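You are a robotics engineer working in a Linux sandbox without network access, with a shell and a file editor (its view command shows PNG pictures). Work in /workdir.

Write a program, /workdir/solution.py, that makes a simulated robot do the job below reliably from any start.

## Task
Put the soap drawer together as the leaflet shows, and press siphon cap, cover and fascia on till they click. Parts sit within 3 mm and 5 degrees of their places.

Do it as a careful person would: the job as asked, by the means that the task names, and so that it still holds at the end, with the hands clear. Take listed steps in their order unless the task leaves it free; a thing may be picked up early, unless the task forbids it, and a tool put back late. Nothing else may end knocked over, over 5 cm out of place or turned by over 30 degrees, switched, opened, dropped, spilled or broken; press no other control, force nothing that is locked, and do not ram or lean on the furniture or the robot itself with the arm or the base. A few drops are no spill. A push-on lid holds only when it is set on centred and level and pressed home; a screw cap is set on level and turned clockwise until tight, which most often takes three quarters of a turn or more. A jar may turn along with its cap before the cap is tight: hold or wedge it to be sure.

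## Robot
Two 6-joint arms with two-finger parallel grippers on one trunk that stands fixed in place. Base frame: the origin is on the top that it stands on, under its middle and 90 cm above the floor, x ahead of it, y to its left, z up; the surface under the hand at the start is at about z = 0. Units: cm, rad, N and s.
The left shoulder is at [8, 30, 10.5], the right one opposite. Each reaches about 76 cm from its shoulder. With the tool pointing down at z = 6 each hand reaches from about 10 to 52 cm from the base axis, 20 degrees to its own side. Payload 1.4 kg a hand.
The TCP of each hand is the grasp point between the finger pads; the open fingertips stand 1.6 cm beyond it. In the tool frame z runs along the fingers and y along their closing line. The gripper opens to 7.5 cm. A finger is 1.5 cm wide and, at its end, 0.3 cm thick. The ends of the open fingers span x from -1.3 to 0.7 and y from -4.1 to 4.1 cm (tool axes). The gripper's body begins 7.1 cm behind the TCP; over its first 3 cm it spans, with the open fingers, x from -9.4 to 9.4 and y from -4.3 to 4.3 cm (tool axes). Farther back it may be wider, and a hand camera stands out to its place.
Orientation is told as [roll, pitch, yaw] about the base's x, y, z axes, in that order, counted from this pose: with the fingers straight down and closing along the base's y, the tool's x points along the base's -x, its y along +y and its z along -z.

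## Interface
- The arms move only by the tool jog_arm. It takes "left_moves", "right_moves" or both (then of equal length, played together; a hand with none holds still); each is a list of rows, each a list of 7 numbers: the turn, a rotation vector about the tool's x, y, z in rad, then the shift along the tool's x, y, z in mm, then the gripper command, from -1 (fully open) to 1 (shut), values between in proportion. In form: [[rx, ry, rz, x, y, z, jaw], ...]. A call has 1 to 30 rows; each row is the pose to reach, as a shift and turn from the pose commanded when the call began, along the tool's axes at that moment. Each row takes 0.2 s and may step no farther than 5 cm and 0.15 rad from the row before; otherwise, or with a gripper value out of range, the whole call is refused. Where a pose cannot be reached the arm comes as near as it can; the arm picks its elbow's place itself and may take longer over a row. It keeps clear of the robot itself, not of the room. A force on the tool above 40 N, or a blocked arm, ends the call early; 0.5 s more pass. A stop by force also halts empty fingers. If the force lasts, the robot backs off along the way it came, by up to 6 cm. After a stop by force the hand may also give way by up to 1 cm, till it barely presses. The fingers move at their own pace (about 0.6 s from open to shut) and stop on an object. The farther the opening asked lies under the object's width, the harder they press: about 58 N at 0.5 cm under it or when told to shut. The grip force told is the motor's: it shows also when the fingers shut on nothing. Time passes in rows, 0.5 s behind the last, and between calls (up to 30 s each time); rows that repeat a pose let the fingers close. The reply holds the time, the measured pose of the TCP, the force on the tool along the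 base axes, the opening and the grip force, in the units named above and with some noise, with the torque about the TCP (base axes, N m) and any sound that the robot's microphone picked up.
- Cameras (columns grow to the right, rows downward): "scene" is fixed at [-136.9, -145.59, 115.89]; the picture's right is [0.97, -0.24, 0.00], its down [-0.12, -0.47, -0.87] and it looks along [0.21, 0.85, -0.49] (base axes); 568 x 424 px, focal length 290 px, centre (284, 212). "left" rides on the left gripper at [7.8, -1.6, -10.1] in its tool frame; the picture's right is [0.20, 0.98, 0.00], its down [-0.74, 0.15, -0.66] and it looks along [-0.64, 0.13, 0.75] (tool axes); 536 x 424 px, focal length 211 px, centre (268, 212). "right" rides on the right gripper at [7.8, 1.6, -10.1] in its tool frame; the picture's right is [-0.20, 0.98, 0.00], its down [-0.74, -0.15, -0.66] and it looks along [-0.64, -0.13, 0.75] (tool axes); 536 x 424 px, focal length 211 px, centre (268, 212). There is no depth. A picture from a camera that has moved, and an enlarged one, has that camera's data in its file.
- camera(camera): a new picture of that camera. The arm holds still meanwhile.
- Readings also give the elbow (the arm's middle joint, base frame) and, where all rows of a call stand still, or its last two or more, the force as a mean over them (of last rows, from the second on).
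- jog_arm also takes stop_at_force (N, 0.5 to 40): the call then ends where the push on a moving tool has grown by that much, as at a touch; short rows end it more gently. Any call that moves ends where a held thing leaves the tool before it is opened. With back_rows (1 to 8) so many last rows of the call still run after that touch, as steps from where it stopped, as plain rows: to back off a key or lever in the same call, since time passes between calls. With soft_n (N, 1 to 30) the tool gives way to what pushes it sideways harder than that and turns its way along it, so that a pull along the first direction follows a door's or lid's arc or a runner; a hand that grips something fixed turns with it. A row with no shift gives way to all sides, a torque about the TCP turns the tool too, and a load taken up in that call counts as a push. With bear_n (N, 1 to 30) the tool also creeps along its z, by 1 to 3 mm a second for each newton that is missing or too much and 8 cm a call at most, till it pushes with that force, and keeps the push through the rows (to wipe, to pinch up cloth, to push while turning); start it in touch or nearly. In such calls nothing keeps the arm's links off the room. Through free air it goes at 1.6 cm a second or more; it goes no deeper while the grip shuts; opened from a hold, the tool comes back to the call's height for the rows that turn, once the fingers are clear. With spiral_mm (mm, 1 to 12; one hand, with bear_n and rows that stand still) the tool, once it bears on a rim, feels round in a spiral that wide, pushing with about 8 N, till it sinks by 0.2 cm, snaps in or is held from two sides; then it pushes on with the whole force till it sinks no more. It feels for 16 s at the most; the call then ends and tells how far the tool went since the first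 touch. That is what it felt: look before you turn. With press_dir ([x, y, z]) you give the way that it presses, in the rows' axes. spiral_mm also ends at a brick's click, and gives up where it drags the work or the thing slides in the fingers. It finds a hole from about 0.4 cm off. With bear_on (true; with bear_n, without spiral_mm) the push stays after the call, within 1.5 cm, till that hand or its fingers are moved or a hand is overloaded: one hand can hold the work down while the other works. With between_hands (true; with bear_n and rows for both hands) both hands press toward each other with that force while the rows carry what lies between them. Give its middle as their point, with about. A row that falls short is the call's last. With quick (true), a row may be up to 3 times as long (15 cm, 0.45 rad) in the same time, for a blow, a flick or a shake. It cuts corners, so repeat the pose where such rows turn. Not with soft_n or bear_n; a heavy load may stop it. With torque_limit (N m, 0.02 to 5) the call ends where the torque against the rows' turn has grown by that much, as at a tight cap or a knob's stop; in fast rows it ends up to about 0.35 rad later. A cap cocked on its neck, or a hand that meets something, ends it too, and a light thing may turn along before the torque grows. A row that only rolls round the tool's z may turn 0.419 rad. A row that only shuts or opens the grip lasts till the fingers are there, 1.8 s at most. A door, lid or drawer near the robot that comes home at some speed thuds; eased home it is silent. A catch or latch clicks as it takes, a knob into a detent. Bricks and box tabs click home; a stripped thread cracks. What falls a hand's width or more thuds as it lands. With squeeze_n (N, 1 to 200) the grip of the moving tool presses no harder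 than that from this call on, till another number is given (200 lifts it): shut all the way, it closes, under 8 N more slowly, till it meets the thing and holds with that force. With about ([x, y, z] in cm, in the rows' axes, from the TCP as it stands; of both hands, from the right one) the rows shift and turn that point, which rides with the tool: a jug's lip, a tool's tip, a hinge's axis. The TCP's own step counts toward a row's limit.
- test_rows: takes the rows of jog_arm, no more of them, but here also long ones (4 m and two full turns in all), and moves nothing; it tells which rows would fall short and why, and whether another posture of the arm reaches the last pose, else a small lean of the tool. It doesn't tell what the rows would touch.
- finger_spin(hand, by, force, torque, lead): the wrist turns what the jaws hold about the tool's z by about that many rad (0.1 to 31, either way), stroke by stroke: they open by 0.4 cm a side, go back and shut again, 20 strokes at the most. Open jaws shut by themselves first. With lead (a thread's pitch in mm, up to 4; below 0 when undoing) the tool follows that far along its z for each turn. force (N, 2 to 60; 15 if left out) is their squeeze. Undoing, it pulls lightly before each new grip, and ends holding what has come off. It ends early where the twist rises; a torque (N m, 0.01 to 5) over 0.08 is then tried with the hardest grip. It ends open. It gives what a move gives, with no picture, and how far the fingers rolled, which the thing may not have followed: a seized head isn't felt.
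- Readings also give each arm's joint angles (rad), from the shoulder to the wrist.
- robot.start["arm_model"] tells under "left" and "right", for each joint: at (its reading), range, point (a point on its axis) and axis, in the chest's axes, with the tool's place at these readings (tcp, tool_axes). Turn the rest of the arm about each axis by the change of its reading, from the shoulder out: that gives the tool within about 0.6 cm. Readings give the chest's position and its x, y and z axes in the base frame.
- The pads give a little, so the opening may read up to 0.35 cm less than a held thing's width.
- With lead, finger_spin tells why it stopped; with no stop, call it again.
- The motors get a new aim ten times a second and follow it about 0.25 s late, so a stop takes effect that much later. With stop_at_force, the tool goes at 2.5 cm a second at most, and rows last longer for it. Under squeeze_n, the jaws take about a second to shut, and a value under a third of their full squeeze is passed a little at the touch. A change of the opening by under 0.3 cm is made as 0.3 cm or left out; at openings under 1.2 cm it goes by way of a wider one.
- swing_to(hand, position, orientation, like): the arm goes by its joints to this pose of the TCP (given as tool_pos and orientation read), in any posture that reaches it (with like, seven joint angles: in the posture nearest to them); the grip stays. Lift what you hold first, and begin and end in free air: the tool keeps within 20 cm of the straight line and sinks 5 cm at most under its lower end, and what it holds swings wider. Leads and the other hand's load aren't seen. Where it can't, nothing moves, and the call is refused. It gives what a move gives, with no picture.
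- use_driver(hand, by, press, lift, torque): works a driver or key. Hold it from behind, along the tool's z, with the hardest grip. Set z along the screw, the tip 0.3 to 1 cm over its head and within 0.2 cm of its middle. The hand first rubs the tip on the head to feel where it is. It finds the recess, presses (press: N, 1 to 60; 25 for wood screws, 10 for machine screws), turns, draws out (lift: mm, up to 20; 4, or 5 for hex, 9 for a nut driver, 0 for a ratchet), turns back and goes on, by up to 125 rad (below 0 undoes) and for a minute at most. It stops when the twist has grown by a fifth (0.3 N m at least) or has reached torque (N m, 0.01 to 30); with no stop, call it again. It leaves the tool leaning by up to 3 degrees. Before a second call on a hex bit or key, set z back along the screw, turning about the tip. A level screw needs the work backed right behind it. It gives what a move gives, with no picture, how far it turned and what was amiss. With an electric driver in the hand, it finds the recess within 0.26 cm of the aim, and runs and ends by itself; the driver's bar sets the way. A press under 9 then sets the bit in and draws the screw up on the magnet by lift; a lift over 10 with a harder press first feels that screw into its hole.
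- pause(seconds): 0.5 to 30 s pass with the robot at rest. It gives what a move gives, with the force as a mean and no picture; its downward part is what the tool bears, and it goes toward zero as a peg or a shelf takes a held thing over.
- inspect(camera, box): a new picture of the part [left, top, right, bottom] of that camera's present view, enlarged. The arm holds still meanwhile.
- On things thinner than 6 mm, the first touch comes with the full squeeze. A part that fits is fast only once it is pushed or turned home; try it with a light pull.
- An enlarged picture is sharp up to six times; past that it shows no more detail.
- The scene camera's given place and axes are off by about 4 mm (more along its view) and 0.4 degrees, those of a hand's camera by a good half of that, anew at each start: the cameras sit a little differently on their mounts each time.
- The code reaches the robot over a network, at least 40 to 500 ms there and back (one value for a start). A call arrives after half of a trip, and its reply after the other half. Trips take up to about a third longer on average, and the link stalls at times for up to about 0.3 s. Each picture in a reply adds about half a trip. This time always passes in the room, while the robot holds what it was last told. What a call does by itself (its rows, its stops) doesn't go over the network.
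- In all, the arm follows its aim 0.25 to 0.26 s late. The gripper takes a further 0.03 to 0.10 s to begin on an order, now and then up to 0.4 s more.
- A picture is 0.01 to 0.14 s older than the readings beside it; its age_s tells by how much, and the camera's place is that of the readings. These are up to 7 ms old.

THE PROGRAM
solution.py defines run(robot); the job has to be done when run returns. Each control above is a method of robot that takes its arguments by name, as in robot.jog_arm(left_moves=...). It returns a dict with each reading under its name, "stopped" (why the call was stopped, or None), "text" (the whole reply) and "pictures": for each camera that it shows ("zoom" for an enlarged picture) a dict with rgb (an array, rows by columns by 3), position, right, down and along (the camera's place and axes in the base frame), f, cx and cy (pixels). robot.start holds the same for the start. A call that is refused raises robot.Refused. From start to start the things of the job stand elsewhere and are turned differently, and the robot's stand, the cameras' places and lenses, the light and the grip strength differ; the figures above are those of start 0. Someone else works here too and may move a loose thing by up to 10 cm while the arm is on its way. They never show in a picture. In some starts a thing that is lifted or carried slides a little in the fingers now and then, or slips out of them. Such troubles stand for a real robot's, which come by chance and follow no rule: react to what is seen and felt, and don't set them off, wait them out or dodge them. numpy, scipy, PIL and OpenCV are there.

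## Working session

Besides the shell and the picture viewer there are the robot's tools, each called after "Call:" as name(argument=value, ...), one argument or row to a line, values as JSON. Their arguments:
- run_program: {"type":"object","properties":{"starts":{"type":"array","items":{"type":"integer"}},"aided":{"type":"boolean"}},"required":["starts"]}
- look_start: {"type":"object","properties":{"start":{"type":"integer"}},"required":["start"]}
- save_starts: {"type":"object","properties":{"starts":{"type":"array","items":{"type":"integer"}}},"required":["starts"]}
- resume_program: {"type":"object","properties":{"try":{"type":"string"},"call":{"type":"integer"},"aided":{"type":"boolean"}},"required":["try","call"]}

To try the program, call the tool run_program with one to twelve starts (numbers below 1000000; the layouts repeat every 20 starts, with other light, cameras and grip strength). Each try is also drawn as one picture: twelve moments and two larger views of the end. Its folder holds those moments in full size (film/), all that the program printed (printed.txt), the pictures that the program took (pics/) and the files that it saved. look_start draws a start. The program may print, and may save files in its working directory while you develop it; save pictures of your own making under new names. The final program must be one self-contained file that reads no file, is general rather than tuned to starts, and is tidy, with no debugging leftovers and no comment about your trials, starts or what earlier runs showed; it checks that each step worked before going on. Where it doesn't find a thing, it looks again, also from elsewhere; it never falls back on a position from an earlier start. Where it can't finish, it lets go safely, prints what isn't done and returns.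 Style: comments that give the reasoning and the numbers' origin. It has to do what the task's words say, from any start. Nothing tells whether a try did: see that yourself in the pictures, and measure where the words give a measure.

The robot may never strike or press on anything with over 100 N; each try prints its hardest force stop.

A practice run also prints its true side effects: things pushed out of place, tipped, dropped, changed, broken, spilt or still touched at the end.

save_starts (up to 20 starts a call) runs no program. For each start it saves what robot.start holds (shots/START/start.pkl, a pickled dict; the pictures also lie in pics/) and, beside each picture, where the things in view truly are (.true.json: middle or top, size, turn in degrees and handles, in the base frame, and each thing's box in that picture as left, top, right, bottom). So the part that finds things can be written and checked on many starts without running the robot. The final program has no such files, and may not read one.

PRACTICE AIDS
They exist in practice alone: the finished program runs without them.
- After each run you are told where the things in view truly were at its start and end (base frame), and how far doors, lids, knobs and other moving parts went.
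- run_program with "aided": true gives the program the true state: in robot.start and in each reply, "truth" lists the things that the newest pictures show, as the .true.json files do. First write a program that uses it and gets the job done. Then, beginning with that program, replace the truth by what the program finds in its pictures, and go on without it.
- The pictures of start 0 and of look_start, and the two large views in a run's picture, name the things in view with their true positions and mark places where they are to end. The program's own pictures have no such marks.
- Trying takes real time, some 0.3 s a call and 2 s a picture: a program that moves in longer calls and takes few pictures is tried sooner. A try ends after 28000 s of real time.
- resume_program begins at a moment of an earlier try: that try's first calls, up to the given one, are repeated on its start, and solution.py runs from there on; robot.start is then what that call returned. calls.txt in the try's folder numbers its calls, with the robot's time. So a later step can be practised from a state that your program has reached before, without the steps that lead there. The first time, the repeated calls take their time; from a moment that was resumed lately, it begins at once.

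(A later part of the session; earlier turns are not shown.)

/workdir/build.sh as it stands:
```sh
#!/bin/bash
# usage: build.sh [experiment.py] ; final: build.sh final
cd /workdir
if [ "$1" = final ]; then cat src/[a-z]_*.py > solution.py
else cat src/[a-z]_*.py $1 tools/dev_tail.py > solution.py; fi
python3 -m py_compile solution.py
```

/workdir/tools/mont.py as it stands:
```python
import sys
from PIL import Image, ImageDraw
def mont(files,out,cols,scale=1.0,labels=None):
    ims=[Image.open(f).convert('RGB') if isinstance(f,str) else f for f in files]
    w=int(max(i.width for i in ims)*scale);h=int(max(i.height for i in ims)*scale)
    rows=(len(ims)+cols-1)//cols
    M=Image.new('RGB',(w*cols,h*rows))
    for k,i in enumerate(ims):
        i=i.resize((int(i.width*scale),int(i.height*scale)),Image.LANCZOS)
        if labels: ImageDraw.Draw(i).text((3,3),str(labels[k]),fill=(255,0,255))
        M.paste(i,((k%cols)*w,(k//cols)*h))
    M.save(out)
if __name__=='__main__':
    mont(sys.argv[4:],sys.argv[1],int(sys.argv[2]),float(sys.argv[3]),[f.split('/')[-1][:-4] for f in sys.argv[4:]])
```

Call:
run_program(
  starts=[51,52,53,54,55,56,57,58,59,60],
)

```text
start 51: the program ran to its end; ended at 429 s after 341 calls; force stops 0; side effects: none; picture: runs/021_start51/film.png
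truly, at the start (base frame, cm): soap drawer tub middle [34.3, 16.0, 4.1], turned -90.0 degrees; liquid gate middle [30.5, 36.0, 4.3], turned -90.0 degrees; bleach insert middle [36.5, -15.0, 4.2], turned -90.0 degrees; siphon cap middle [40.5, 33.0, 2.9], turned -90.0 degrees; softener cover middle [34.5, -22.5, 2.2], turned -90.0 degrees; drawer fascia middle [36.5, 47.5, 4.6], turned -90.0 degrees; green project board middle [34.5, 16.0, 1.1], turned -90.0 degrees; steamer switch middle [55.0, -30.7, 5.6], turned to -0.0 degrees (shut 0.0, open 50.0); garment steamer middle [52.2, -40.4, 11.8], turned -90.0 degrees; steamer lid middle [55.0, -36.7, 15.5], turned to -0.0 degrees (shut 0.0, open 95.0); iron heat dial middle [62.5, 33.5, 7.9], turned to 0.0 degrees (shut 0.0, open 270.0); leaflet middle [59.0, -7.8, 13.7], turned -90.0 degrees; iron middle [62.5, 35.0, 7.6], turned -90.0 degrees; lint roller middle [27.0, -40.0, 2.6], turned -85.0 degrees; steam button middle [55.0, -45.2, 15.2], slid to -0.0 (shut 0.0, open 0.3); garment steamer cord middle [68.1, -43.5, 3.8]
truly, at the end (base frame, cm): soap drawer tub middle [34.3, 16.0, 4.1], turned -90.0 degrees; liquid gate middle [39.6, 20.4, 5.6], turned -90.0 degrees; bleach insert middle [29.5, 10.9, 5.5], turned -90.0 degrees; softener cover middle [31.5, 15.3, 8.0], turned -91.0 degrees; drawer fascia middle [24.3, 16.0, 5.9], turned -90.0 degrees; lint roller middle [27.0, -40.0, 2.6], turned -85.0 degrees; garment steamer middle [52.2, -40.4, 11.8], turned -90.0 degrees; clothes brush middle [31.0, 66.0, 1.8], turned -176.0 degrees; steamer lid middle [55.0, -36.7, 15.5], turned to -0.0 degrees (shut 0.0, open 95.0); steamer switch middle [55.0, -30.7, 5.6], turned to -0.0 degrees (shut 0.0, open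 50.0); green project board middle [34.5, 16.0, 1.1], turned -90.0 degrees; starch spray bottle middle [48.9, 66.0, 11.6], turned -170.0 degrees; iron middle [62.5, 35.0, 7.6], turned -90.0 degrees; leaflet middle [59.0, -7.8, 13.7], turned -90.0 degrees; kitchen scale middle [33.0, -66.0, 0.9], turned -90.0 degrees
truly, parts that move: steamer switch turns from 0 (shut) to 50 (open) degrees: -0 at the start, -0 to -0 on the way, -0 at the end; steamer lid turns from 0 (shut) to 95 (open) degrees: -0 at the start, -0 to -0 on the way, -0 at the end; iron heat dial turns from 0 (shut) to 270 (open) degrees: 0 at the start, 0 to 0 on the way, 0 at the end; steam button slides from 0 (shut) to 3 (open) mm: -0 at the start, -0 to -0 on the way, -0 at the end; stain remover trigger turns from 0 (shut) to 20 (open) degrees: -0 at the start, -0 to -0 on the way, -0 at the end; starch trigger turns from 0 (shut) to 20 (open) degrees: -0 at the start, -0 to -0 on the way, -0 at the end
The drawer is together; cap, cover and fascia have clicked.

start 52: the program ran to its end; ended at 456 s after 358 calls; force stops 0; side effects: none; picture: runs/021_start52/film.png
truly, at the start (base frame, cm): soap drawer tub middle [34.3, 16.0, 4.1], turned -90.0 degrees; liquid gate middle [30.5, 36.0, 4.3], turned -90.0 degrees; bleach insert middle [36.5, -15.0, 4.2], turned -90.0 degrees; siphon cap middle [40.5, 33.0, 2.9], turned -90.0 degrees; softener cover middle [34.5, -22.5, 2.2], turned -90.0 degrees; drawer fascia middle [36.5, 47.5, 4.6], turned -90.0 degrees; green project board middle [34.5, 16.0, 1.1], turned -90.0 degrees; steamer switch middle [55.0, -30.7, 5.6], turned to -0.0 degrees (shut 0.0, open 50.0); garment steamer middle [52.2, -40.4, 11.8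], turned -90.0 degrees; steamer lid middle [55.0, -36.7, 15.5], turned to -0.0 degrees (shut 0.0, open 95.0); iron heat dial middle [62.5, 33.5, 7.9], turned to 0.0 degrees (shut 0.0, open 270.0); leaflet middle [59.0, -7.8, 13.7], turned -90.0 degrees; iron middle [62.5, 35.0, 7.6], turned -90.0 degrees; lint roller middle [27.0, -40.0, 2.6], turned -85.0 degrees; steam button middle [55.0, -45.2, 15.2], slid to -0.0 (shut 0.0, open 0.3); garment steamer cord middle [68.1, -43.5, 3.8]
truly, at the end (base frame, cm): soap drawer tub middle [34.2, 16.1, 4.1], turned -90.0 degrees; liquid gate middle [39.3, 20.4, 5.6], turned -90.0 degrees; bleach insert middle [29.3, 11.1, 5.5], turned -90.0 degrees; softener cover middle [31.4, 15.4, 8.0], turned -90.0 degrees; drawer fascia middle [24.1, 16.1, 5.9], turned -90.0 degrees; lint roller middle [27.0, -40.0, 2.6], turned -85.0 degrees; clothes brush middle [31.0, 66.0, 1.8], turned -176.0 degrees; garment steamer middle [52.2, -40.4, 11.8], turned -90.0 degrees; steamer lid middle [55.0, -36.7, 15.5], turned to -0.0 degrees (shut 0.0, open 95.0); steamer switch middle [55.0, -30.7, 5.6], turned to -0.0 degrees (shut 0.0, open 50.0); green project board middle [34.5, 16.0, 1.1], turned -90.0 degrees; starch spray bottle middle [48.9, 66.0, 11.6], turned -170.0 degrees; iron middle [62.5, 35.0, 7.6], turned -90.0 degrees; leaflet middle [59.0, -7.8, 13.7], turned -90.0 degrees; kitchen scale middle [33.0, -66.0, 0.9], turned -90.0 degrees
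truly, parts that move: steamer switch turns from 0 (shut) to 50 (open) degrees: -0 at the start, -0 to -0 on the way, -0 at the end; steamer lid turns from 0 (shut) to 95 (open) degrees: -0 at the start, -0 to -0 on the way, -0 at the end; iron heat dial turns from 0 (shut) to 270 (open) degrees: 0 at the start, 0 to 0 on the way, 0 at the end; steam button slides from 0 (shut) to 3 (open) mm: -0 at the start, -0 to -0 on the way, -0 at the end; stain remover trigger turns from 0 (shut) to 20 (open) degrees: -0 at the start, -0 to -0 on the way, -0 at the end; starch trigger turns from 0 (shut) to 20 (open) degrees: -0 at the start, -0 to -0 on the way, -0 at the end
The drawer is together; cap, cover and fascia have clicked.

start 53: the program ran to its end; ended at 453 s after 336 calls; force stops 0; side effects: none; picture: runs/021_start53/film.png
truly, at the start (base frame, cm): soap drawer tub middle [28.6, 12.1, 4.1], turned -91.0 degrees; bleach insert middle [30.3, -19.0, 4.2], turned -91.0 degrees; siphon cap middle [35.0, 29.0, 2.9], turned -91.0 degrees; softener cover middle [28.2, -26.4, 2.2], turned -91.0 degrees; drawer fascia middle [31.2, 43.5, 4.6], turned -91.0 degrees; steamer switch middle [50.0, -35.7, 5.6], turned to -0.0 degrees (shut 0.0, open 50.0); steamer lid middle [50.0, -41.7, 15.5], turned to -0.0 degrees (shut 0.0, open 95.0); garment steamer middle [47.2, -45.4, 11.8], turned -90.0 degrees; iron heat dial middle [57.5, 28.5, 7.9], turned to 0.0 degrees (shut 0.0, open 270.0); iron middle [57.5, 30.0, 7.6], turned -90.0 degrees; leaflet middle [54.0, -12.8, 13.7], turned -90.0 degrees; green project board middle [28.8, 12.0, 1.1], turned -91.0 degrees; lint roller middle [22.0, -45.0, 2.6], turned -85.0 degrees; garment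 steamer cord middle [63.1, -48.5, 3.8]; starch spray bottle middle [43.9, 61.0, 11.6], turned -170.0 degrees; garment steamer plug middle [67.8, -50.0, 17.2], turned -90.0 degrees
truly, at the end (base frame, cm): soap drawer tub middle [28.7, 12.0, 4.1], turned -91.0 degrees; liquid gate middle [33.9, 16.4, 5.6], turned -91.0 degrees; bleach insert middle [23.7, 6.9, 5.5], turned -91.0 degrees; softener cover middle [25.9, 11.4, 8.0], turned -91.0 degrees; drawer fascia middle [18.6, 12.2, 5.9], turned -91.0 degrees; lint roller middle [22.0, -45.0, 2.6], turned -85.0 degrees; garment steamer middle [47.2, -45.4, 11.8], turned -90.0 degrees; steamer switch middle [50.0, -35.7, 5.6], turned to -0.0 degrees (shut 0.0, open 50.0); steamer lid middle [50.0, -41.7, 15.5], turned to -0.0 degrees (shut 0.0, open 95.0); clothes brush middle [26.0, 61.0, 1.8], turned -176.0 degrees; green project board middle [28.8, 12.0, 1.1], turned -91.0 degrees; leaflet middle [54.0, -12.8, 13.7], turned -90.0 degrees; iron middle [57.5, 30.0, 7.6], turned -90.0 degrees; stain remover spray bottle middle [59.9, 61.0, 11.6], turned -160.0 degrees; garment steamer cord middle [63.1, -48.5, 3.8]; kitchen scale middle [28.0, -71.0, 0.9], turned -90.0 degrees
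truly, parts that move: steamer switch turns from 0 (shut) to 50 (open) degrees: -0 at the start, -0 to -0 on the way, -0 at the end; steamer lid turns from 0 (shut) to 95 (open) degrees: -0 at the start, -0 to -0 on the way, -0 at the end; iron heat dial turns from 0 (shut) to 270 (open) degrees: 0 at the start, 0 to 0 on the way, 0 at the end; stain remover trigger turns from 0 (shut) to 20 (open) degrees: -0 at the start, -0 to -0 on the way, -0 at the end; steam button slides from 0 (shut) to 3 (open) mm: -0 at the start, -0 to -0 on the way, -0 at the end; starch trigger turns from 0 (shut) to 20 (open) degrees: -0 at the start, -0 to -0 on the way, -0 at the end
The drawer is together; cap, cover and fascia have clicked.

start 54: the program ran to its end; ended at 476 s after 340 calls; force stops 0; side effects: none; picture: runs/021_start54/film.png
truly, at the start (base frame, cm): soap drawer tub middle [30.9, 16.3, 4.1], turned -90.0 degrees; liquid gate middle [27.2, 36.3, 4.3], turned -90.0 degrees; bleach insert middle [32.9, -14.7, 4.2], turned -90.0 degrees; siphon cap middle [37.2, 33.2, 2.9], turned -90.0 degrees; softener cover middle [30.9, -22.2, 2.2], turned -90.0 degrees; drawer fascia middle [33.3, 47.8, 4.6], turned -90.0 degrees; green project board middle [31.1, 16.3, 1.1], turned -90.0 degrees; steamer switch middle [55.0, -30.7, 5.6], turned to -0.0 degrees (shut 0.0, open 50.0); garment steamer middle [52.2, -40.4, 11.8], turned -90.0 degrees; steamer lid middle [55.0, -36.7, 15.5], turned to -0.0 degrees (shut 0.0, open 95.0); iron heat dial middle [62.5, 33.5, 7.9], turned to 0.0 degrees (shut 0.0, open 270.0); leaflet middle [58.6, -8.3, 13.7], turned -91.0 degrees; iron middle [62.5, 35.0, 7.6], turned -90.0 degrees; lint roller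 middle [27.0, -40.0, 2.6], turned -85.0 degrees; steam button middle [55.0, -45.2, 15.2], slid to -0.0 (shut 0.0, open 0.3); iron cord middle [67.2, 6.9, 3.4]
truly, at the end (base frame, cm): soap drawer tub middle [30.9, 16.3, 4.1], turned -90.0 degrees; liquid gate middle [36.1, 20.6, 5.6], turned -90.0 degrees; bleach insert middle [26.0, 11.3, 5.5], turned -90.0 degrees; softener cover middle [28.1, 15.6, 8.0], turned -91.0 degrees; drawer fascia middle [20.9, 16.4, 5.9], turned -90.0 degrees; lint roller middle [27.0, -40.0, 2.6], turned -85.0 degrees; garment steamer middle [52.2, -40.4, 11.8], turned -90.0 degrees; steamer lid middle [55.0, -36.7, 15.5], turned to -0.0 degrees (shut 0.0, open 95.0); green project board middle [31.1, 16.3, 1.1], turned -90.0 degrees; steamer switch middle [55.0, -30.7, 5.6], turned to -0.0 degrees (shut 0.0, open 50.0); starch spray bottle middle [48.9, 66.0, 11.6], turned -170.0 degrees; iron heat dial middle [62.5, 33.5, 7.9], turned to 0.0 degrees (shut 0.0, open 270.0); leaflet middle [58.6, -8.3, 13.7], turned -91.0 degrees; iron middle [62.5, 35.0, 7.6], turned -90.0 degrees; kitchen scale middle [33.0, -66.0, 0.9], turned -90.0 degrees
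truly, parts that move: steamer switch turns from 0 (shut) to 50 (open) degrees: -0 at the start, -0 to -0 on the way, -0 at the end; steamer lid turns from 0 (shut) to 95 (open) degrees: -0 at the start, -0 to -0 on the way, -0 at the end; iron heat dial turns from 0 (shut) to 270 (open) degrees: 0 at the start, 0 to 0 on the way, 0 at the end; steam button slides from 0 (shut) to 3 (open) mm: -0 at the start, -0 to -0 on the way, -0 at the end; starch trigger turns from 0 (shut) to 20 (open) degrees: -0 at the start, -0 to -0 on the way, -0 at the end; stain remover trigger turns from 0 (shut) to 20 (open) degrees: -0 at the start, -0 to -0 on the way, -0 at the end
The drawer is together; cap, cover and fascia have clicked.

start 55: the program ran to its end; ended at 680 s after 465 calls; force stops 0; side effects: none; picture: runs/021_start55/film.png
truly, at the start (base frame, cm): soap drawer tub middle [34.3, 16.0, 4.1], turned -90.0 degrees; liquid gate middle [30.5, 36.0, 4.3], turned -90.0 degrees; bleach insert middle [36.5, -15.0, 4.2], turned -90.0 degrees; siphon cap middle [40.5, 33.0, 2.9], turned -90.0 degrees; softener cover middle [34.5, -22.5, 2.2], turned -90.0 degrees; drawer fascia middle [36.5, 47.5, 4.6], turned -90.0 degrees; green project board middle [34.5, 16.0, 1.1], turned -90.0 degrees; steamer switch middle [55.0, -30.7, 5.6], turned to -0.0 degrees (shut 0.0, open 50.0); garment steamer middle [52.2, -40.4, 11.8], turned -90.0 degrees; steamer lid middle [55.0, -36.7, 15.5], turned to -0.0 degrees (shut 0.0, open 95.0); iron heat dial middle [62.5, 33.5, 7.9], turned to 0.0 degrees (shut 0.0, open 270.0); leaflet middle [59.0, -7.8, 13.7], turned -90.0 degrees; iron middle [62.5, 35.0, 7.6], turned -90.0 degrees; lint roller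 middle [27.0, -40.0, 2.6], turned -85.0 degrees; steam button middle [55.0, -45.2, 15.2], slid to -0.0 (shut 0.0, open 0.3); garment steamer cord middle [68.1, -43.5, 3.8]
truly, at the end (base frame, cm): soap drawer tub middle [31.5, 7.2, 4.1], turned -93.0 degrees; liquid gate middle [36.9, 11.3, 5.6], turned -93.0 degrees; bleach insert middle [26.3, 2.5, 5.5], turned -93.0 degrees; softener cover middle [28.6, 6.7, 8.0], turned -93.0 degrees; drawer fascia middle [21.4, 7.8, 5.9], turned -94.0 degrees; lint roller middle [27.0, -40.0, 2.6], turned -85.0 degrees; green project board middle [34.5, 16.0, 1.1], turned -90.0 degrees; garment steamer middle [52.2, -40.4, 11.8], turned -90.0 degrees; steamer lid middle [55.0, -36.7, 15.5], turned to -0.0 degrees (shut 0.0, open 95.0); steamer switch middle [55.0, -30.7, 5.6], turned to -0.0 degrees (shut 0.0, open 50.0); clothes brush middle [31.0, 66.0, 1.8], turned -176.0 degrees; leaflet middle [59.0, -7.8, 13.7], turned -90.0 degrees; iron middle [62.5, 35.0, 7.6], turned -90.0 degrees; kitchen scale middle [33.0, -66.0, 0.9], turned -90.0 degrees; starch spray bottle middle [48.9, 66.0, 11.6], turned -170.0 degrees
truly, parts that move: steamer switch turns from 0 (shut) to 50 (open) degrees: -0 at the start, -0 to -0 on the way, -0 at the end; steamer lid turns from 0 (shut) to 95 (open) degrees: -0 at the start, -0 to -0 on the way, -0 at the end; iron heat dial turns from 0 (shut) to 270 (open) degrees: 0 at the start, 0 to 0 on the way, 0 at the end; steam button slides from 0 (shut) to 3 (open) mm: -0 at the start, -0 to -0 on the way, -0 at the end; starch trigger turns from 0 (shut) to 20 (open) degrees: -0 at the start, -0 to -0 on the way, -0 at the end; stain remover trigger turns from 0 (shut) to 20 (open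) degrees: -0 at the start, -0 to -0 on the way, -0 at the end
Mishap: the drawer fascia does not go in.
The drawer is together; cap, cover and fascia have clicked.

start 56: the program ran to its end; ended at 419 s after 427 calls; force stops 0; side effects: none; picture: runs/021_start56/film.png
truly, at the start (base frame, cm): soap drawer tub middle [33.0, 11.8, 4.1], turned -91.0 degrees; liquid gate middle [29.7, 31.9, 4.3], turned -91.0 degrees; bleach insert middle [34.4, -19.3, 4.2], turned -91.0 degrees; siphon cap middle [39.6, 28.6, 2.9], turned -91.0 degrees; softener cover middle [32.2, -26.7, 2.2], turned -91.0 degrees; drawer fascia middle [35.9, 43.2, 4.6], turned -91.0 degrees; steamer switch middle [55.0, -35.7, 5.6], turned to -0.0 degrees (shut 0.0, open 50.0); garment steamer middle [52.2, -45.4, 11.8], turned -90.0 degrees; steamer lid middle [55.0, -41.7, 15.5], turned to -0.0 degrees (shut 0.0, open 95.0); green project board middle [33.2, 11.8, 1.1], turned -91.0 degrees; iron heat dial middle [62.5, 28.5, 7.9], turned to 0.0 degrees (shut 0.0, open 270.0); iron middle [62.5, 30.0, 7.6], turned -90.0 degrees; lint roller middle [27.0, -45.0, 2.6], turned -85.0 degrees; leaflet middle [59.0, -12.8, 13.7], turned -90.0 degrees; steam button middle [55.0, -50.2, 15.2], slid to -0.0 (shut 0.0, open 0.3); starch spray bottle middle [48.9, 61.0, 11.6], turned -170.0 degrees
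truly, at the end (base frame, cm): soap drawer tub middle [33.0, 11.8, 4.1], turned -91.0 degrees; liquid gate middle [38.3, 16.1, 5.6], turned -91.0 degrees; bleach insert middle [27.9, 6.9, 5.5], turned -91.0 degrees; softener cover middle [30.2, 11.1, 8.0], turned -92.0 degrees; drawer fascia middle [23.0, 12.0, 5.9], turned -92.0 degrees; lint roller middle [27.0, -45.0, 2.6], turned -85.0 degrees; clothes brush middle [31.0, 61.0, 1.8], turned -176.0 degrees; garment steamer middle [52.2, -45.4, 11.8], turned -90.0 degrees; green project board middle [33.2, 11.8, 1.1], turned -91.0 degrees; steamer lid middle [55.0, -41.7, 15.5], turned to -0.0 degrees (shut 0.0, open 95.0); starch spray bottle middle [48.9, 61.0, 11.6], turned -170.0 degrees; leaflet middle [59.0, -12.8, 13.7], turned -90.0 degrees; iron heat dial middle [62.5, 28.5, 7.9], turned to 0.0 degrees (shut 0.0, open 270.0); iron middle [62.5, 30.0, 7.6], turned -90.0 degrees; kitchen scale middle [33.0, -71.0, 0.9], turned -90.0 degrees
truly, parts that move: steamer switch turns from 0 (shut) to 50 (open) degrees: -0 at the start, -0 to -0 on the way, -0 at the end; steamer lid turns from 0 (shut) to 95 (open) degrees: -0 at the start, -0 to -0 on the way, -0 at the end; iron heat dial turns from 0 (shut) to 270 (open) degrees: 0 at the start, 0 to 0 on the way, 0 at the end; steam button slides from 0 (shut) to 3 (open) mm: -0 at the start, -0 to -0 on the way, -0 at the end; stain remover trigger turns from 0 (shut) to 20 (open) degrees: -0 at the start, -0 to -0 on the way, -0 at the end; starch trigger turns from 0 (shut) to 20 (open) degrees: -0 at the start, -0 to -0 on the way, -0 at the end
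The drawer is together; cap, cover and fascia have clicked.

start 57: the program ran to its end; ended at 464 s after 344 calls; force stops 0; side effects: none; picture: runs/021_start57/film.png
truly, at the start (base frame, cm): soap drawer tub middle [32.0, 16.2, 4.1], turned -90.0 degrees; liquid gate middle [28.3, 36.2, 4.3], turned -90.0 degrees; bleach insert middle [34.1, -14.8, 4.2], turned -90.0 degrees; siphon cap middle [38.3, 33.2, 2.9], turned -90.0 degrees; softener cover middle [32.0, -22.3, 2.2], turned -90.0 degrees; drawer fascia middle [34.4, 47.7, 4.6], turned -90.0 degrees; green project board middle [32.2, 16.2, 1.1], turned -90.0 degrees; steamer switch middle [55.0, -30.7, 5.6], turned to -0.0 degrees (shut 0.0, open 50.0); garment steamer middle [52.2, -40.4, 11.8], turned -90.0 degrees; steamer lid middle [55.0, -36.7, 15.5], turned to -0.0 degrees (shut 0.0, open 95.0); iron heat dial middle [62.5, 33.5, 7.9], turned to 0.0 degrees (shut 0.0, open 270.0); leaflet middle [59.0, -7.8, 13.7], turned -90.0 degrees; iron middle [62.5, 35.0, 7.6], turned -90.0 degrees; lint roller middle [27.0, -40.0, 2.6], turned -85.0 degrees; steam button middle [55.0, -45.2, 15.2], slid to -0.0 (shut 0.0, open 0.3); garment steamer cord middle [68.1, -43.5, 3.8]
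truly, at the end (base frame, cm): soap drawer tub middle [32.1, 16.2, 4.1], turned -90.0 degrees; liquid gate middle [37.3, 20.6, 5.6], turned -90.0 degrees; bleach insert middle [27.2, 11.1, 5.5], turned -90.0 degrees; softener cover middle [29.3, 15.5, 8.0], turned -90.0 degrees; drawer fascia middle [22.0, 16.3, 5.9], turned -91.0 degrees; lint roller middle [27.0, -40.0, 2.6], turned -85.0 degrees; garment steamer middle [52.2, -40.4, 11.8], turned -90.0 degrees; clothes brush middle [31.0, 66.0, 1.8], turned -176.0 degrees; steamer lid middle [55.0, -36.7, 15.5], turned to -0.0 degrees (shut 0.0, open 95.0); steamer switch middle [55.0, -30.7, 5.6], turned to -0.0 degrees (shut 0.0, open 50.0); green project board middle [32.2, 16.2, 1.1], turned -90.0 degrees; starch spray bottle middle [48.9, 66.0, 11.6], turned -170.0 degrees; leaflet middle [59.0, -7.8, 13.7], turned -90.0 degrees; kitchen scale middle [33.0, -66.0, 0.9], turned -90.0 degrees; iron middle [62.5, 35.0, 7.6], turned -90.0 degrees; garment steamer cord middle [68.1, -43.5, 3.8]
truly, parts that move: steamer switch turns from 0 (shut) to 50 (open) degrees: -0 at the start, -0 to -0 on the way, -0 at the end; steamer lid turns from 0 (shut) to 95 (open) degrees: -0 at the start, -0 to -0 on the way, -0 at the end; iron heat dial turns from 0 (shut) to 270 (open) degrees: 0 at the start, 0 to 0 on the way, 0 at the end; steam button slides from 0 (shut) to 3 (open) mm: -0 at the start, -0 to -0 on the way, -0 at the end; stain remover trigger turns from 0 (shut) to 20 (open) degrees: -0 at the start, -0 to -0 on the way, -0 at the end; starch trigger turns from 0 (shut) to 20 (open) degrees: -0 at the start, -0 to -0 on the way, -0 at the end
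Mishap: the softener cover is not where it was.
The drawer is together; cap, cover and fascia have clicked.

start 58: the program ran to its end; ended at 509 s after 346 calls; force stops 0; side effects: none; picture: runs/021_start58/film.png
truly, at the start (base frame, cm): soap drawer tub middle [34.3, 16.0, 4.1], turned -90.0 degrees; liquid gate middle [30.5, 36.0, 4.3], turned -90.0 degrees; bleach insert middle [36.5, -15.0, 4.2], turned -90.0 degrees; siphon cap middle [40.5, 33.0, 2.9], turned -90.0 degrees; softener cover middle [34.5, -22.5, 2.2], turned -90.0 degrees; drawer fascia middle [36.5, 47.5, 4.6], turned -90.0 degrees; green project board middle [34.5, 16.0, 1.1], turned -90.0 degrees; steamer switch middle [55.0, -30.7, 5.6], turned to -0.0 degrees (shut 0.0, open 50.0); garment steamer middle [52.2, -40.4, 11.8], turned -90.0 degrees; steamer lid middle [55.0, -36.7, 15.5], turned to -0.0 degrees (shut 0.0, open 95.0); iron heat dial middle [62.5, 33.5, 7.9], turned to 0.0 degrees (shut 0.0, open 270.0); leaflet middle [59.0, -7.8, 13.7], turned -90.0 degrees; iron middle [62.5, 35.0, 7.6], turned -90.0 degrees; lint roller middle [27.0, -40.0, 2.6], turned -85.0 degrees; steam button middle [55.0, -45.2, 15.2], slid to -0.0 (shut 0.0, open 0.3); iron cord middle [67.2, 6.9, 3.4]
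truly, at the end (base frame, cm): soap drawer tub middle [34.4, 16.0, 4.1], turned -90.0 degrees; liquid gate middle [39.6, 20.4, 5.6], turned -90.0 degrees; bleach insert middle [29.5, 11.0, 5.5], turned -90.0 degrees; softener cover middle [31.6, 15.3, 8.0], turned -90.0 degrees; drawer fascia middle [24.3, 16.0, 5.9], turned -90.0 degrees; lint roller middle [27.0, -40.0, 2.6], turned -85.0 degrees; garment steamer middle [52.2, -40.4, 11.8], turned -90.0 degrees; steamer lid middle [55.0, -36.7, 15.5], turned to -0.0 degrees (shut 0.0, open 95.0); steamer switch middle [55.0, -30.7, 5.6], turned to -0.0 degrees (shut 0.0, open 50.0); green project board middle [34.5, 16.0, 1.1], turned -90.0 degrees; starch spray bottle middle [48.9, 66.0, 11.6], turned -170.0 degrees; iron heat dial middle [62.5, 33.5, 7.9], turned to 0.0 degrees (shut 0.0, open 270.0); leaflet middle [59.0, -7.8, 13.7], turned -90.0 degrees; kitchen scale middle [33.0, -66.0, 0.9], turned -90.0 degrees; iron middle [62.5, 35.0, 7.6], turned -90.0 degrees
truly, parts that move: steamer switch turns from 0 (shut) to 50 (open) degrees: -0 at the start, -0 to -0 on the way, -0 at the end; steamer lid turns from 0 (shut) to 95 (open) degrees: -0 at the start, -0 to -0 on the way, -0 at the end; iron heat dial turns from 0 (shut) to 270 (open) degrees: 0 at the start, 0 to 0 on the way, 0 at the end; steam button slides from 0 (shut) to 3 (open) mm: -0 at the start, -0 to -0 on the way, -0 at the end; starch trigger turns from 0 (shut) to 20 (open) degrees: -0 at the start, -0 to -0 on the way, -0 at the end; stain remover trigger turns from 0 (shut) to 20 (open) degrees: -0 at the start, -0 to -0 on the way, -0 at the end
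Mishap: the softener cover is not where it was.
The drawer is together; cap, cover and fascia have clicked.

start 59: the program ran to its end; ended at 379 s after 346 calls; force stops 0; side effects: none; picture: runs/021_start59/film.png
truly, at the start (base frame, cm): soap drawer tub middle [33.1, 16.8, 4.1], turned -90.0 degrees; liquid gate middle [29.5, 36.9, 4.3], turned -90.0 degrees; bleach insert middle [35.1, -14.2, 4.2], turned -90.0 degrees; siphon cap middle [39.4, 33.8, 2.9], turned -90.0 degrees; softener cover middle [33.0, -21.7, 2.2], turned -90.0 degrees; drawer fascia middle [35.5, 48.3, 4.6], turned -90.0 degrees; green project board middle [33.3, 16.8, 1.1], turned -90.0 degrees; steamer switch middle [55.0, -30.7, 5.6], turned to -0.0 degrees (shut 0.0, open 50.0); garment steamer middle [52.2, -40.4, 11.8], turned -90.0 degrees; steamer lid middle [55.0, -36.7, 15.5], turned to -0.0 degrees (shut 0.0, open 95.0); iron heat dial middle [62.5, 33.5, 7.9], turned to 0.0 degrees (shut 0.0, open 270.0); leaflet middle [59.0, -7.8, 13.7], turned -90.0 degrees; iron middle [62.5, 35.0, 7.6], turned -90.0 degrees; lint roller middle [27.0, -40.0, 2.6], turned -85.0 degrees; steam button middle [55.0, -45.2, 15.2], slid to -0.0 (shut 0.0, open 0.3); garment steamer cord middle [68.1, -43.5, 3.8]
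truly, at the end (base frame, cm): soap drawer tub middle [36.1, 13.0, 4.1], turned -90.0 degrees; liquid gate middle [41.3, 17.4, 5.6], turned -90.0 degrees; bleach insert middle [31.2, 7.8, 5.5], turned -90.0 degrees; softener cover middle [33.3, 12.3, 8.0], turned -90.0 degrees; drawer fascia middle [26.1, 13.0, 5.9], turned -90.0 degrees; lint roller middle [27.0, -40.0, 2.6], turned -85.0 degrees; green project board middle [33.3, 16.8, 1.1], turned -90.0 degrees; garment steamer middle [52.2, -40.4, 11.8], turned -90.0 degrees; steamer lid middle [55.0, -36.7, 15.5], turned to -0.0 degrees (shut 0.0, open 95.0); steamer switch middle [55.0, -30.7, 5.6], turned to -0.0 degrees (shut 0.0, open 50.0); clothes brush middle [31.0, 66.0, 1.8], turned -176.0 degrees; starch spray bottle middle [48.9, 66.0, 11.6], turned -170.0 degrees; iron middle [62.5, 35.0, 7.6], turned -90.0 degrees; leaflet middle [59.0, -7.8, 13.7], turned -90.0 degrees; kitchen scale middle [33.0, -66.0, 0.9], turned -90.0 degrees
truly, parts that move: steamer switch turns from 0 (shut) to 50 (open) degrees: -0 at the start, -0 to -0 on the way, -0 at the end; steamer lid turns from 0 (shut) to 95 (open) degrees: -0 at the start, -0 to -0 on the way, -0 at the end; iron heat dial turns from 0 (shut) to 270 (open) degrees: 0 at the start, 0 to 0 on the way, 0 at the end; steam button slides from 0 (shut) to 3 (open) mm: -0 at the start, -0 to -0 on the way, -0 at the end; stain remover trigger turns from 0 (shut) to 20 (open) degrees: -0 at the start, -0 to -0 on the way, -0 at the end; starch trigger turns from 0 (shut) to 20 (open) degrees: -0 at the start, -0 to -0 on the way, -0 at the end
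The drawer is together; cap, cover and fascia have clicked.

start 60: the program ran to its end; ended at 411 s after 373 calls; force stops 0; side effects: none; picture: runs/021_start60/film.png
truly, at the start (base frame, cm): soap drawer tub middle [34.3, 11.0, 4.1], turned -90.0 degrees; liquid gate middle [30.5, 31.0, 4.3], turned -90.0 degrees; bleach insert middle [36.5, -20.0, 4.2], turned -90.0 degrees; siphon cap middle [40.5, 28.0, 2.9], turned -90.0 degrees; softener cover middle [34.5, -27.5, 2.2], turned -90.0 degrees; drawer fascia middle [36.5, 42.5, 4.6], turned -90.0 degrees; steamer switch middle [55.0, -35.7, 5.6], turned to -0.0 degrees (shut 0.0, open 50.0); garment steamer middle [52.2, -45.4, 11.8], turned -90.0 degrees; steamer lid middle [55.0, -41.7, 15.5], turned to -0.0 degrees (shut 0.0, open 95.0); green project board middle [34.5, 11.0, 1.1], turned -90.0 degrees; iron heat dial middle [62.5, 28.5, 7.9], turned to 0.0 degrees (shut 0.0, open 270.0); iron middle [62.5, 30.0, 7.6], turned -90.0 degrees; lint roller middle [27.0, -45.0, 2.6], turned -85.0 degrees; leaflet middle [59.0, -12.8, 13.7], turned -90.0 degrees; steam button middle [55.0, -50.2, 15.2], slid to -0.0 (shut 0.0, open 0.3); starch spray bottle middle [48.9, 61.0, 11.6], turned -170.0 degrees
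truly, at the end (base frame, cm): soap drawer tub middle [34.4, 11.0, 4.1], turned -90.0 degrees; liquid gate middle [39.5, 15.4, 5.6], turned -90.0 degrees; bleach insert middle [29.4, 6.0, 5.5], turned -90.0 degrees; softener cover middle [31.6, 10.3, 8.0], turned -90.0 degrees; drawer fascia middle [24.3, 11.0, 5.9], turned -90.0 degrees; lint roller middle [27.0, -45.0, 2.6], turned -85.0 degrees; clothes brush middle [31.0, 61.0, 1.8], turned -176.0 degrees; garment steamer middle [52.2, -45.4, 11.8], turned -90.0 degrees; steamer switch middle [55.0, -35.7, 5.6], turned to -0.0 degrees (shut 0.0, open 50.0); steamer lid middle [55.0, -41.7, 15.5], turned to -0.0 degrees (shut 0.0, open 95.0); green project board middle [34.5, 11.0, 1.1], turned -90.0 degrees; starch spray bottle middle [48.9, 61.0, 11.6], turned -170.0 degrees; leaflet middle [59.0, -12.8, 13.7], turned -90.0 degrees; iron middle [62.5, 30.0, 7.6], turned -90.0 degrees; kitchen scale middle [33.0, -71.0, 0.9], turned -90.0 degrees
truly, parts that move: steamer switch turns from 0 (shut) to 50 (open) degrees: -0 at the start, -0 to -0 on the way, -0 at the end; steamer lid turns from 0 (shut) to 95 (open) degrees: -0 at the start, -0 to -0 on the way, -0 at the end; iron heat dial turns from 0 (shut) to 270 (open) degrees: 0 at the start, 0 to 0 on the way, 0 at the end; steam button slides from 0 (shut) to 3 (open) mm: -0 at the start, -0 to -0 on the way, -0 at the end; stain remover trigger turns from 0 (shut) to 20 (open) degrees: -0 at the start, -0 to -0 on the way, -0 at the end; starch trigger turns from 0 (shut) to 20 (open) degrees: -0 at the start, -0 to -0 on the way, -0 at the end
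The drawer is together; cap, cover and fascia have clicked.
```

```bash
cd /workdir && ls runs/021_start55 runs/021_start55/film; ls runs/021_start55/pics | wc -l; cat runs/021_start55/printed.txt; sed -n 1,8p runs/021_start55/calls.txt | cut -c1-250; cat tools/v.py
```

```text
runs/021_start55:
calls.txt
film
film.png
pics
printed.txt
solution.py

runs/021_start55/film:
00_0s.png
01_26s.png
02_64s.png
03_85s.png
04_121s.png
05_154s.png
06_220s.png
07_278s.png
08_384s.png
09_479s.png
10_622s.png
11_680s.png
488
Mishap: the drawer fascia does not go in.
The drawer is together; cap, cover and fascia have clicked.
1 2.6 s jog_arm
2 5.1 s jog_arm
3 5.5 s inspect
4 8.1 s jog_arm
5 11.3 s jog_arm
6 11.8 s camera
7 14.9 s inspect
8 17.4 s jog_arm
"""viewer: v.py RUN cols scale ids...   (draws the last fits of each picture)"""
import sys,glob; sys.path.insert(0,'/workdir/tools')
exec(''.join(open(f).read() for f in sorted(glob.glob('/workdir/src/[a-z]_*.py'))))
import pickle
from mont import mont
from PIL import Image
np.set_printoptions(linewidth=200,suppress=True,precision=3)
THINGS={t.name:t for t in (TUB,*PARTS)}
def load(run):
    p=sorted(glob.glob(f'/workdir/runs/{run}/log.pkl') or glob.glob(f'/workdir/runs/{run}*/log.pkl'))[0]
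    start,L=pickle.load(open(p,'rb'))
    pics={}
    for e in L:
        if e[0]=='pic' and (e[1] not in pics):
            d=dict(e[3]); d['jpg']=d.pop('rgb'); d['cam']=e[2]; d['read']=e[4]; d['truth']=e[5]; pics[e[1]]=d
    return start,L,pics
def rgb(d):
    if 'rgb' not in d: d['rgb']=cv2.imdecode(d['jpg'],1)
    return d
def thing_of(n): return THINGS[n] if isinstance(n,str) else Thing('x','black',n)
def oth(e): return [(thing_of(p).shape,a) for p,a in e[7]]
def mem(e): return [(thing_of(p),a) for p,a in e[3]]
def items(e,T):
    m=mem(e); return [(t,T@a,oth(e)+[(u.shape,T@b) for u,b in m if u is not t]) for t,a in m]
def draw(d,its,sc=1.0,guess=(),gain=1):
    rgb(d); pic=Picture(d); im=cv2.resize(np.uint8(np.clip(d['rgb']*gain,0,255)),None,fx=sc,fy=sc,interpolation=cv2.INTER_CUBIC)
    for its,col in ((guess,(0,255,255)),(its,(255,0,0))):
        for t,T,others in its:
            pts,n,_=t.shape.outline(T,pic,others,True,t.slab)
            for u in (pic.project(pts)+.5)*sc-.5:
                x,y=int(round(u[0])),int(round(u[1])); im[y:y+1+(sc>1.2),x:x+1+(sc>1.2)]=col
    return Image.fromarray(im[::-1,::-1].copy())
def fits(L,name=None,ids=None): return [e for e in L if e[0]=='fit' and (name is None or name in e[2]) and (ids is None or e[1][-1] in ids)]
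def pic(L,pics,i):
    g=[e[2] for e in L if e[0]=='gain' and e[1]==i]; return Picture(rgb(pics[i]),g[0] if g else None)
def eyeof(L,i): return [e for e in L if e[0]=='eye' and e[1]==i][0][2]
def truth(pics,i,name):
    for t in pics[i]['truth'] or ():
        if name in t['name']: return t['centre'],(t['yaw']+270)%360-180,t['tilt']
if __name__=='__main__':
    import os
    if os.path.exists('/workdir/view/a.png'): os.remove('/workdir/view/a.png')
    start,L,pics=load(sys.argv[1]); cols=int(sys.argv[2]); sc=float(sys.argv[3]); ids=[]; raw='raw' in sys.argv; g='guess' in sys.argv
    for a in sys.argv[4:]:
        if a in('raw','guess'): continue
        if '-' in a: lo,hi=map(int,a.split('-')); ids+=[i for i in pics if lo<=i<=hi]
        elif int(a) in pics: ids.append(int(a))
    ims=[]
    for i in ids:
        last={}
        for e in L:
            if e[0]=='fit' and i in e[1] and not raw: last[e[2]]=e
        ims.append(draw(pics[i],sum((items(e,e[9][0]) for e in last.values()),[]),sc,sum((items(e,e[4]) for e in last.values()),[]) if g else ()))
    mont(ims,'/workdir/view/a.png',cols,1.0,ids); print(ids)
```

View /workdir/runs/021_start55/film.png

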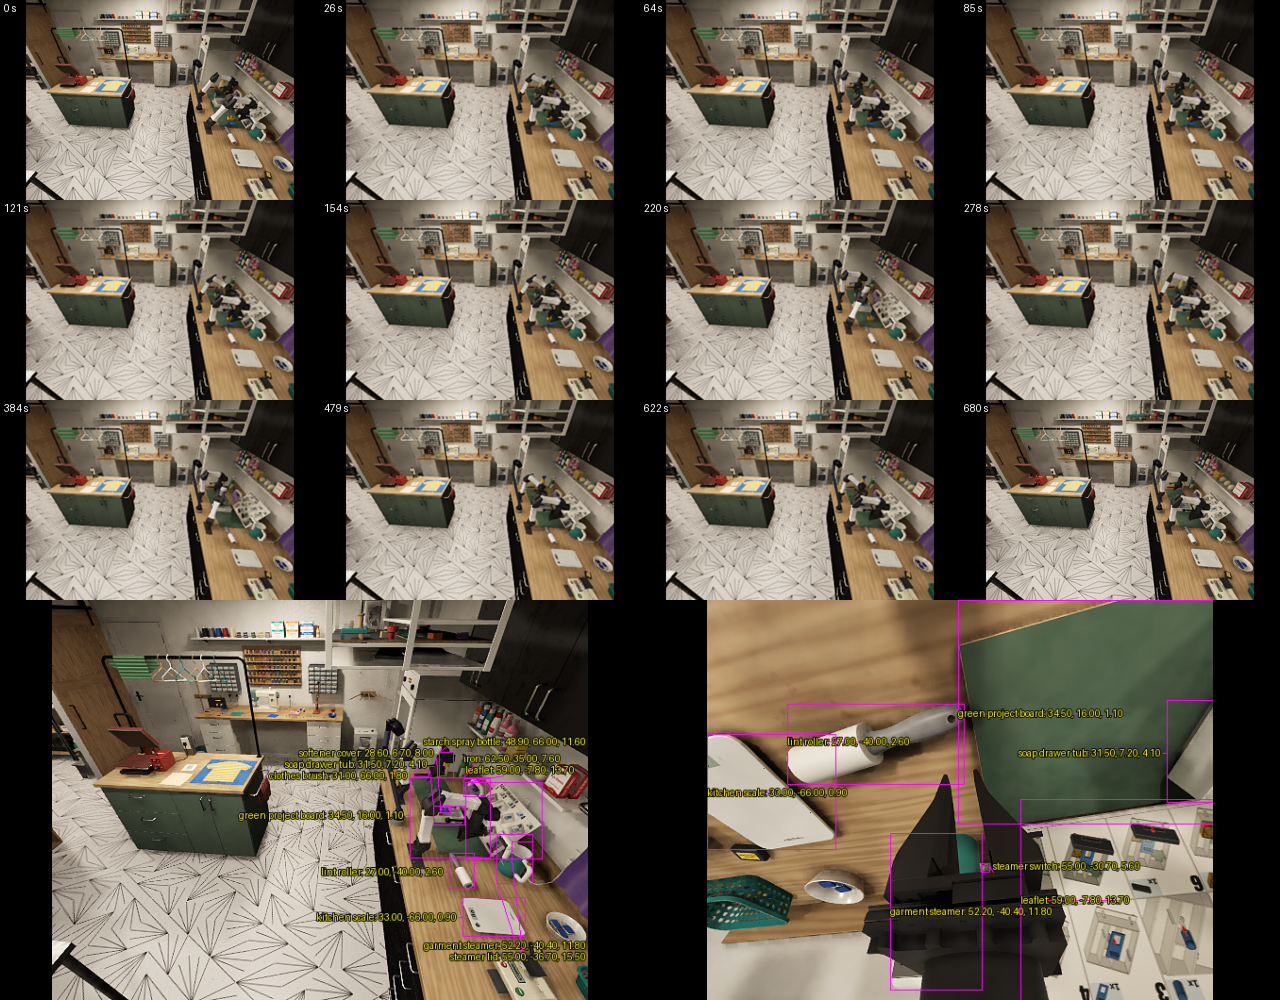

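```bash
cd /workdir && cp solution.py /tmp/final_021.py && cp -r src /tmp/src_021 && ./build.sh
```

```text
(no output)
```

Call:
run_program(
  starts=[55,59],
  aided=true,
)

```text
start 55: the program ran to its end; ended at 529 s after 345 calls; force stops 0; side effects: none; picture: runs/022_start55/film.png
truly, at the start (base frame, cm): soap drawer tub middle [34.3, 16.0, 4.1], turned -90.0 degrees; liquid gate middle [30.5, 36.0, 4.3], turned -90.0 degrees; bleach insert middle [36.5, -15.0, 4.2], turned -90.0 degrees; siphon cap middle [40.5, 33.0, 2.9], turned -90.0 degrees; softener cover middle [34.5, -22.5, 2.2], turned -90.0 degrees; drawer fascia middle [36.5, 47.5, 4.6], turned -90.0 degrees; green project board middle [34.5, 16.0, 1.1], turned -90.0 degrees; steamer switch middle [55.0, -30.7, 5.6], turned to -0.0 degrees (shut 0.0, open 50.0); garment steamer middle [52.2, -40.4, 11.8], turned -90.0 degrees; steamer lid middle [55.0, -36.7, 15.5], turned to -0.0 degrees (shut 0.0, open 95.0); iron heat dial middle [62.5, 33.5, 7.9], turned to 0.0 degrees (shut 0.0, open 270.0); leaflet middle [59.0, -7.8, 13.7], turned -90.0 degrees; iron middle [62.5, 35.0, 7.6], turned -90.0 degrees; lint roller middle [27.0, -40.0, 2.6], turned -85.0 degrees; steam button middle [55.0, -45.2, 15.2], slid to -0.0 (shut 0.0, open 0.3); garment steamer cord middle [68.1, -43.5, 3.8]
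truly, at the end (base frame, cm): soap drawer tub middle [34.2, 16.2, 4.1], turned -90.0 degrees; liquid gate middle [39.3, 20.5, 5.6], turned -90.0 degrees; bleach insert middle [29.3, 11.1, 5.5], turned -90.0 degrees; softener cover middle [31.4, 15.4, 8.0], turned -90.0 degrees; drawer fascia middle [24.1, 16.1, 5.9], turned -89.0 degrees; lint roller middle [27.0, -40.0, 2.6], turned -85.0 degrees; clothes brush middle [31.0, 66.0, 1.8], turned -176.0 degrees; garment steamer middle [52.2, -40.4, 11.8], turned -90.0 degrees; steamer lid middle [55.0, -36.7, 15.5], turned to -0.0 degrees (shut 0.0, open 95.0); steamer switch middle [55.0, -30.7, 5.6], turned to -0.0 degrees (shut 0.0, open 50.0); green project board middle [34.5, 16.0, 1.1], turned -90.0 degrees; starch spray bottle middle [48.9, 66.0, 11.6], turned -170.0 degrees; leaflet middle [59.0, -7.8, 13.7], turned -90.0 degrees; kitchen scale middle [33.0, -66.0, 0.9], turned -90.0 degrees; iron middle [62.5, 35.0, 7.6], turned -90.0 degrees
truly, parts that move: steamer switch turns from 0 (shut) to 50 (open) degrees: -0 at the start, -0 to -0 on the way, -0 at the end; steamer lid turns from 0 (shut) to 95 (open) degrees: -0 at the start, -0 to -0 on the way, -0 at the end; iron heat dial turns from 0 (shut) to 270 (open) degrees: 0 at the start, 0 to 0 on the way, 0 at the end; steam button slides from 0 (shut) to 3 (open) mm: -0 at the start, -0 to -0 on the way, -0 at the end; stain remover trigger turns from 0 (shut) to 20 (open) degrees: -0 at the start, -0 to -0 on the way, -0 at the end; starch trigger turns from 0 (shut) to 20 (open) degrees: -0 at the start, -0 to -0 on the way, -0 at the end
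[345] The drawer is together; cap, cover and fascia have clicked.
{'slid': 1, 'lower': 5, 'stage': 2}

start 59: the program ran to its end; ended at 366 s after 346 calls; force stops 0; side effects: none; picture: runs/022_start59/film.png
truly, at the start (base frame, cm): soap drawer tub middle [33.1, 16.8, 4.1], turned -90.0 degrees; liquid gate middle [29.5, 36.9, 4.3], turned -90.0 degrees; bleach insert middle [35.1, -14.2, 4.2], turned -90.0 degrees; siphon cap middle [39.4, 33.8, 2.9], turned -90.0 degrees; softener cover middle [33.0, -21.7, 2.2], turned -90.0 degrees; drawer fascia middle [35.5, 48.3, 4.6], turned -90.0 degrees; green project board middle [33.3, 16.8, 1.1], turned -90.0 degrees; steamer switch middle [55.0, -30.7, 5.6], turned to -0.0 degrees (shut 0.0, open 50.0); garment steamer middle [52.2, -40.4, 11.8], turned -90.0 degrees; steamer lid middle [55.0, -36.7, 15.5], turned to -0.0 degrees (shut 0.0, open 95.0); iron heat dial middle [62.5, 33.5, 7.9], turned to 0.0 degrees (shut 0.0, open 270.0); leaflet middle [59.0, -7.8, 13.7], turned -90.0 degrees; iron middle [62.5, 35.0, 7.6], turned -90.0 degrees; lint roller middle [27.0, -40.0, 2.6], turned -85.0 degrees; steam button middle [55.0, -45.2, 15.2], slid to -0.0 (shut 0.0, open 0.3); garment steamer cord middle [68.1, -43.5, 3.8]
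truly, at the end (base frame, cm): soap drawer tub middle [32.9, 17.0, 4.1], turned -90.0 degrees; liquid gate middle [38.0, 21.4, 5.6], turned -90.0 degrees; bleach insert middle [27.9, 12.0, 5.5], turned -91.0 degrees; softener cover middle [30.1, 16.3, 8.0], turned -91.0 degrees; drawer fascia middle [22.8, 17.1, 5.9], turned -91.0 degrees; lint roller middle [27.0, -40.0, 2.6], turned -85.0 degrees; clothes brush middle [31.0, 66.0, 1.8], turned -176.0 degrees; garment steamer middle [52.2, -40.4, 11.8], turned -90.0 degrees; steamer lid middle [55.0, -36.7, 15.5], turned to -0.0 degrees (shut 0.0, open 95.0); steamer switch middle [55.0, -30.7, 5.6], turned to -0.0 degrees (shut 0.0, open 50.0); green project board middle [33.3, 16.8, 1.1], turned -90.0 degrees; starch spray bottle middle [48.9, 66.0, 11.6], turned -170.0 degrees; iron middle [62.5, 35.0, 7.6], turned -90.0 degrees; leaflet middle [59.0, -7.8, 13.7], turned -90.0 degrees; kitchen scale middle [33.0, -66.0, 0.9], turned -90.0 degrees; stain remover spray bottle middle [64.9, 66.0, 11.6], turned -160.0 degrees
truly, parts that move: steamer switch turns from 0 (shut) to 50 (open) degrees: -0 at the start, -0 to -0 on the way, -0 at the end; steamer lid turns from 0 (shut) to 95 (open) degrees: -0 at the start, -0 to -0 on the way, -0 at the end; iron heat dial turns from 0 (shut) to 270 (open) degrees: 0 at the start, 0 to 0 on the way, 0 at the end; steam button slides from 0 (shut) to 3 (open) mm: -0 at the start, -0 to -0 on the way, -0 at the end; stain remover trigger turns from 0 (shut) to 20 (open) degrees: -0 at the start, -0 to -0 on the way, -0 at the end; starch trigger turns from 0 (shut) to 20 (open) degrees: -0 at the start, -0 to -0 on the way, -0 at the end
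[346] The drawer is together; cap, cover and fascia have clicked.
{'slid': 1, 'lower': 5, 'stage': 2}
```

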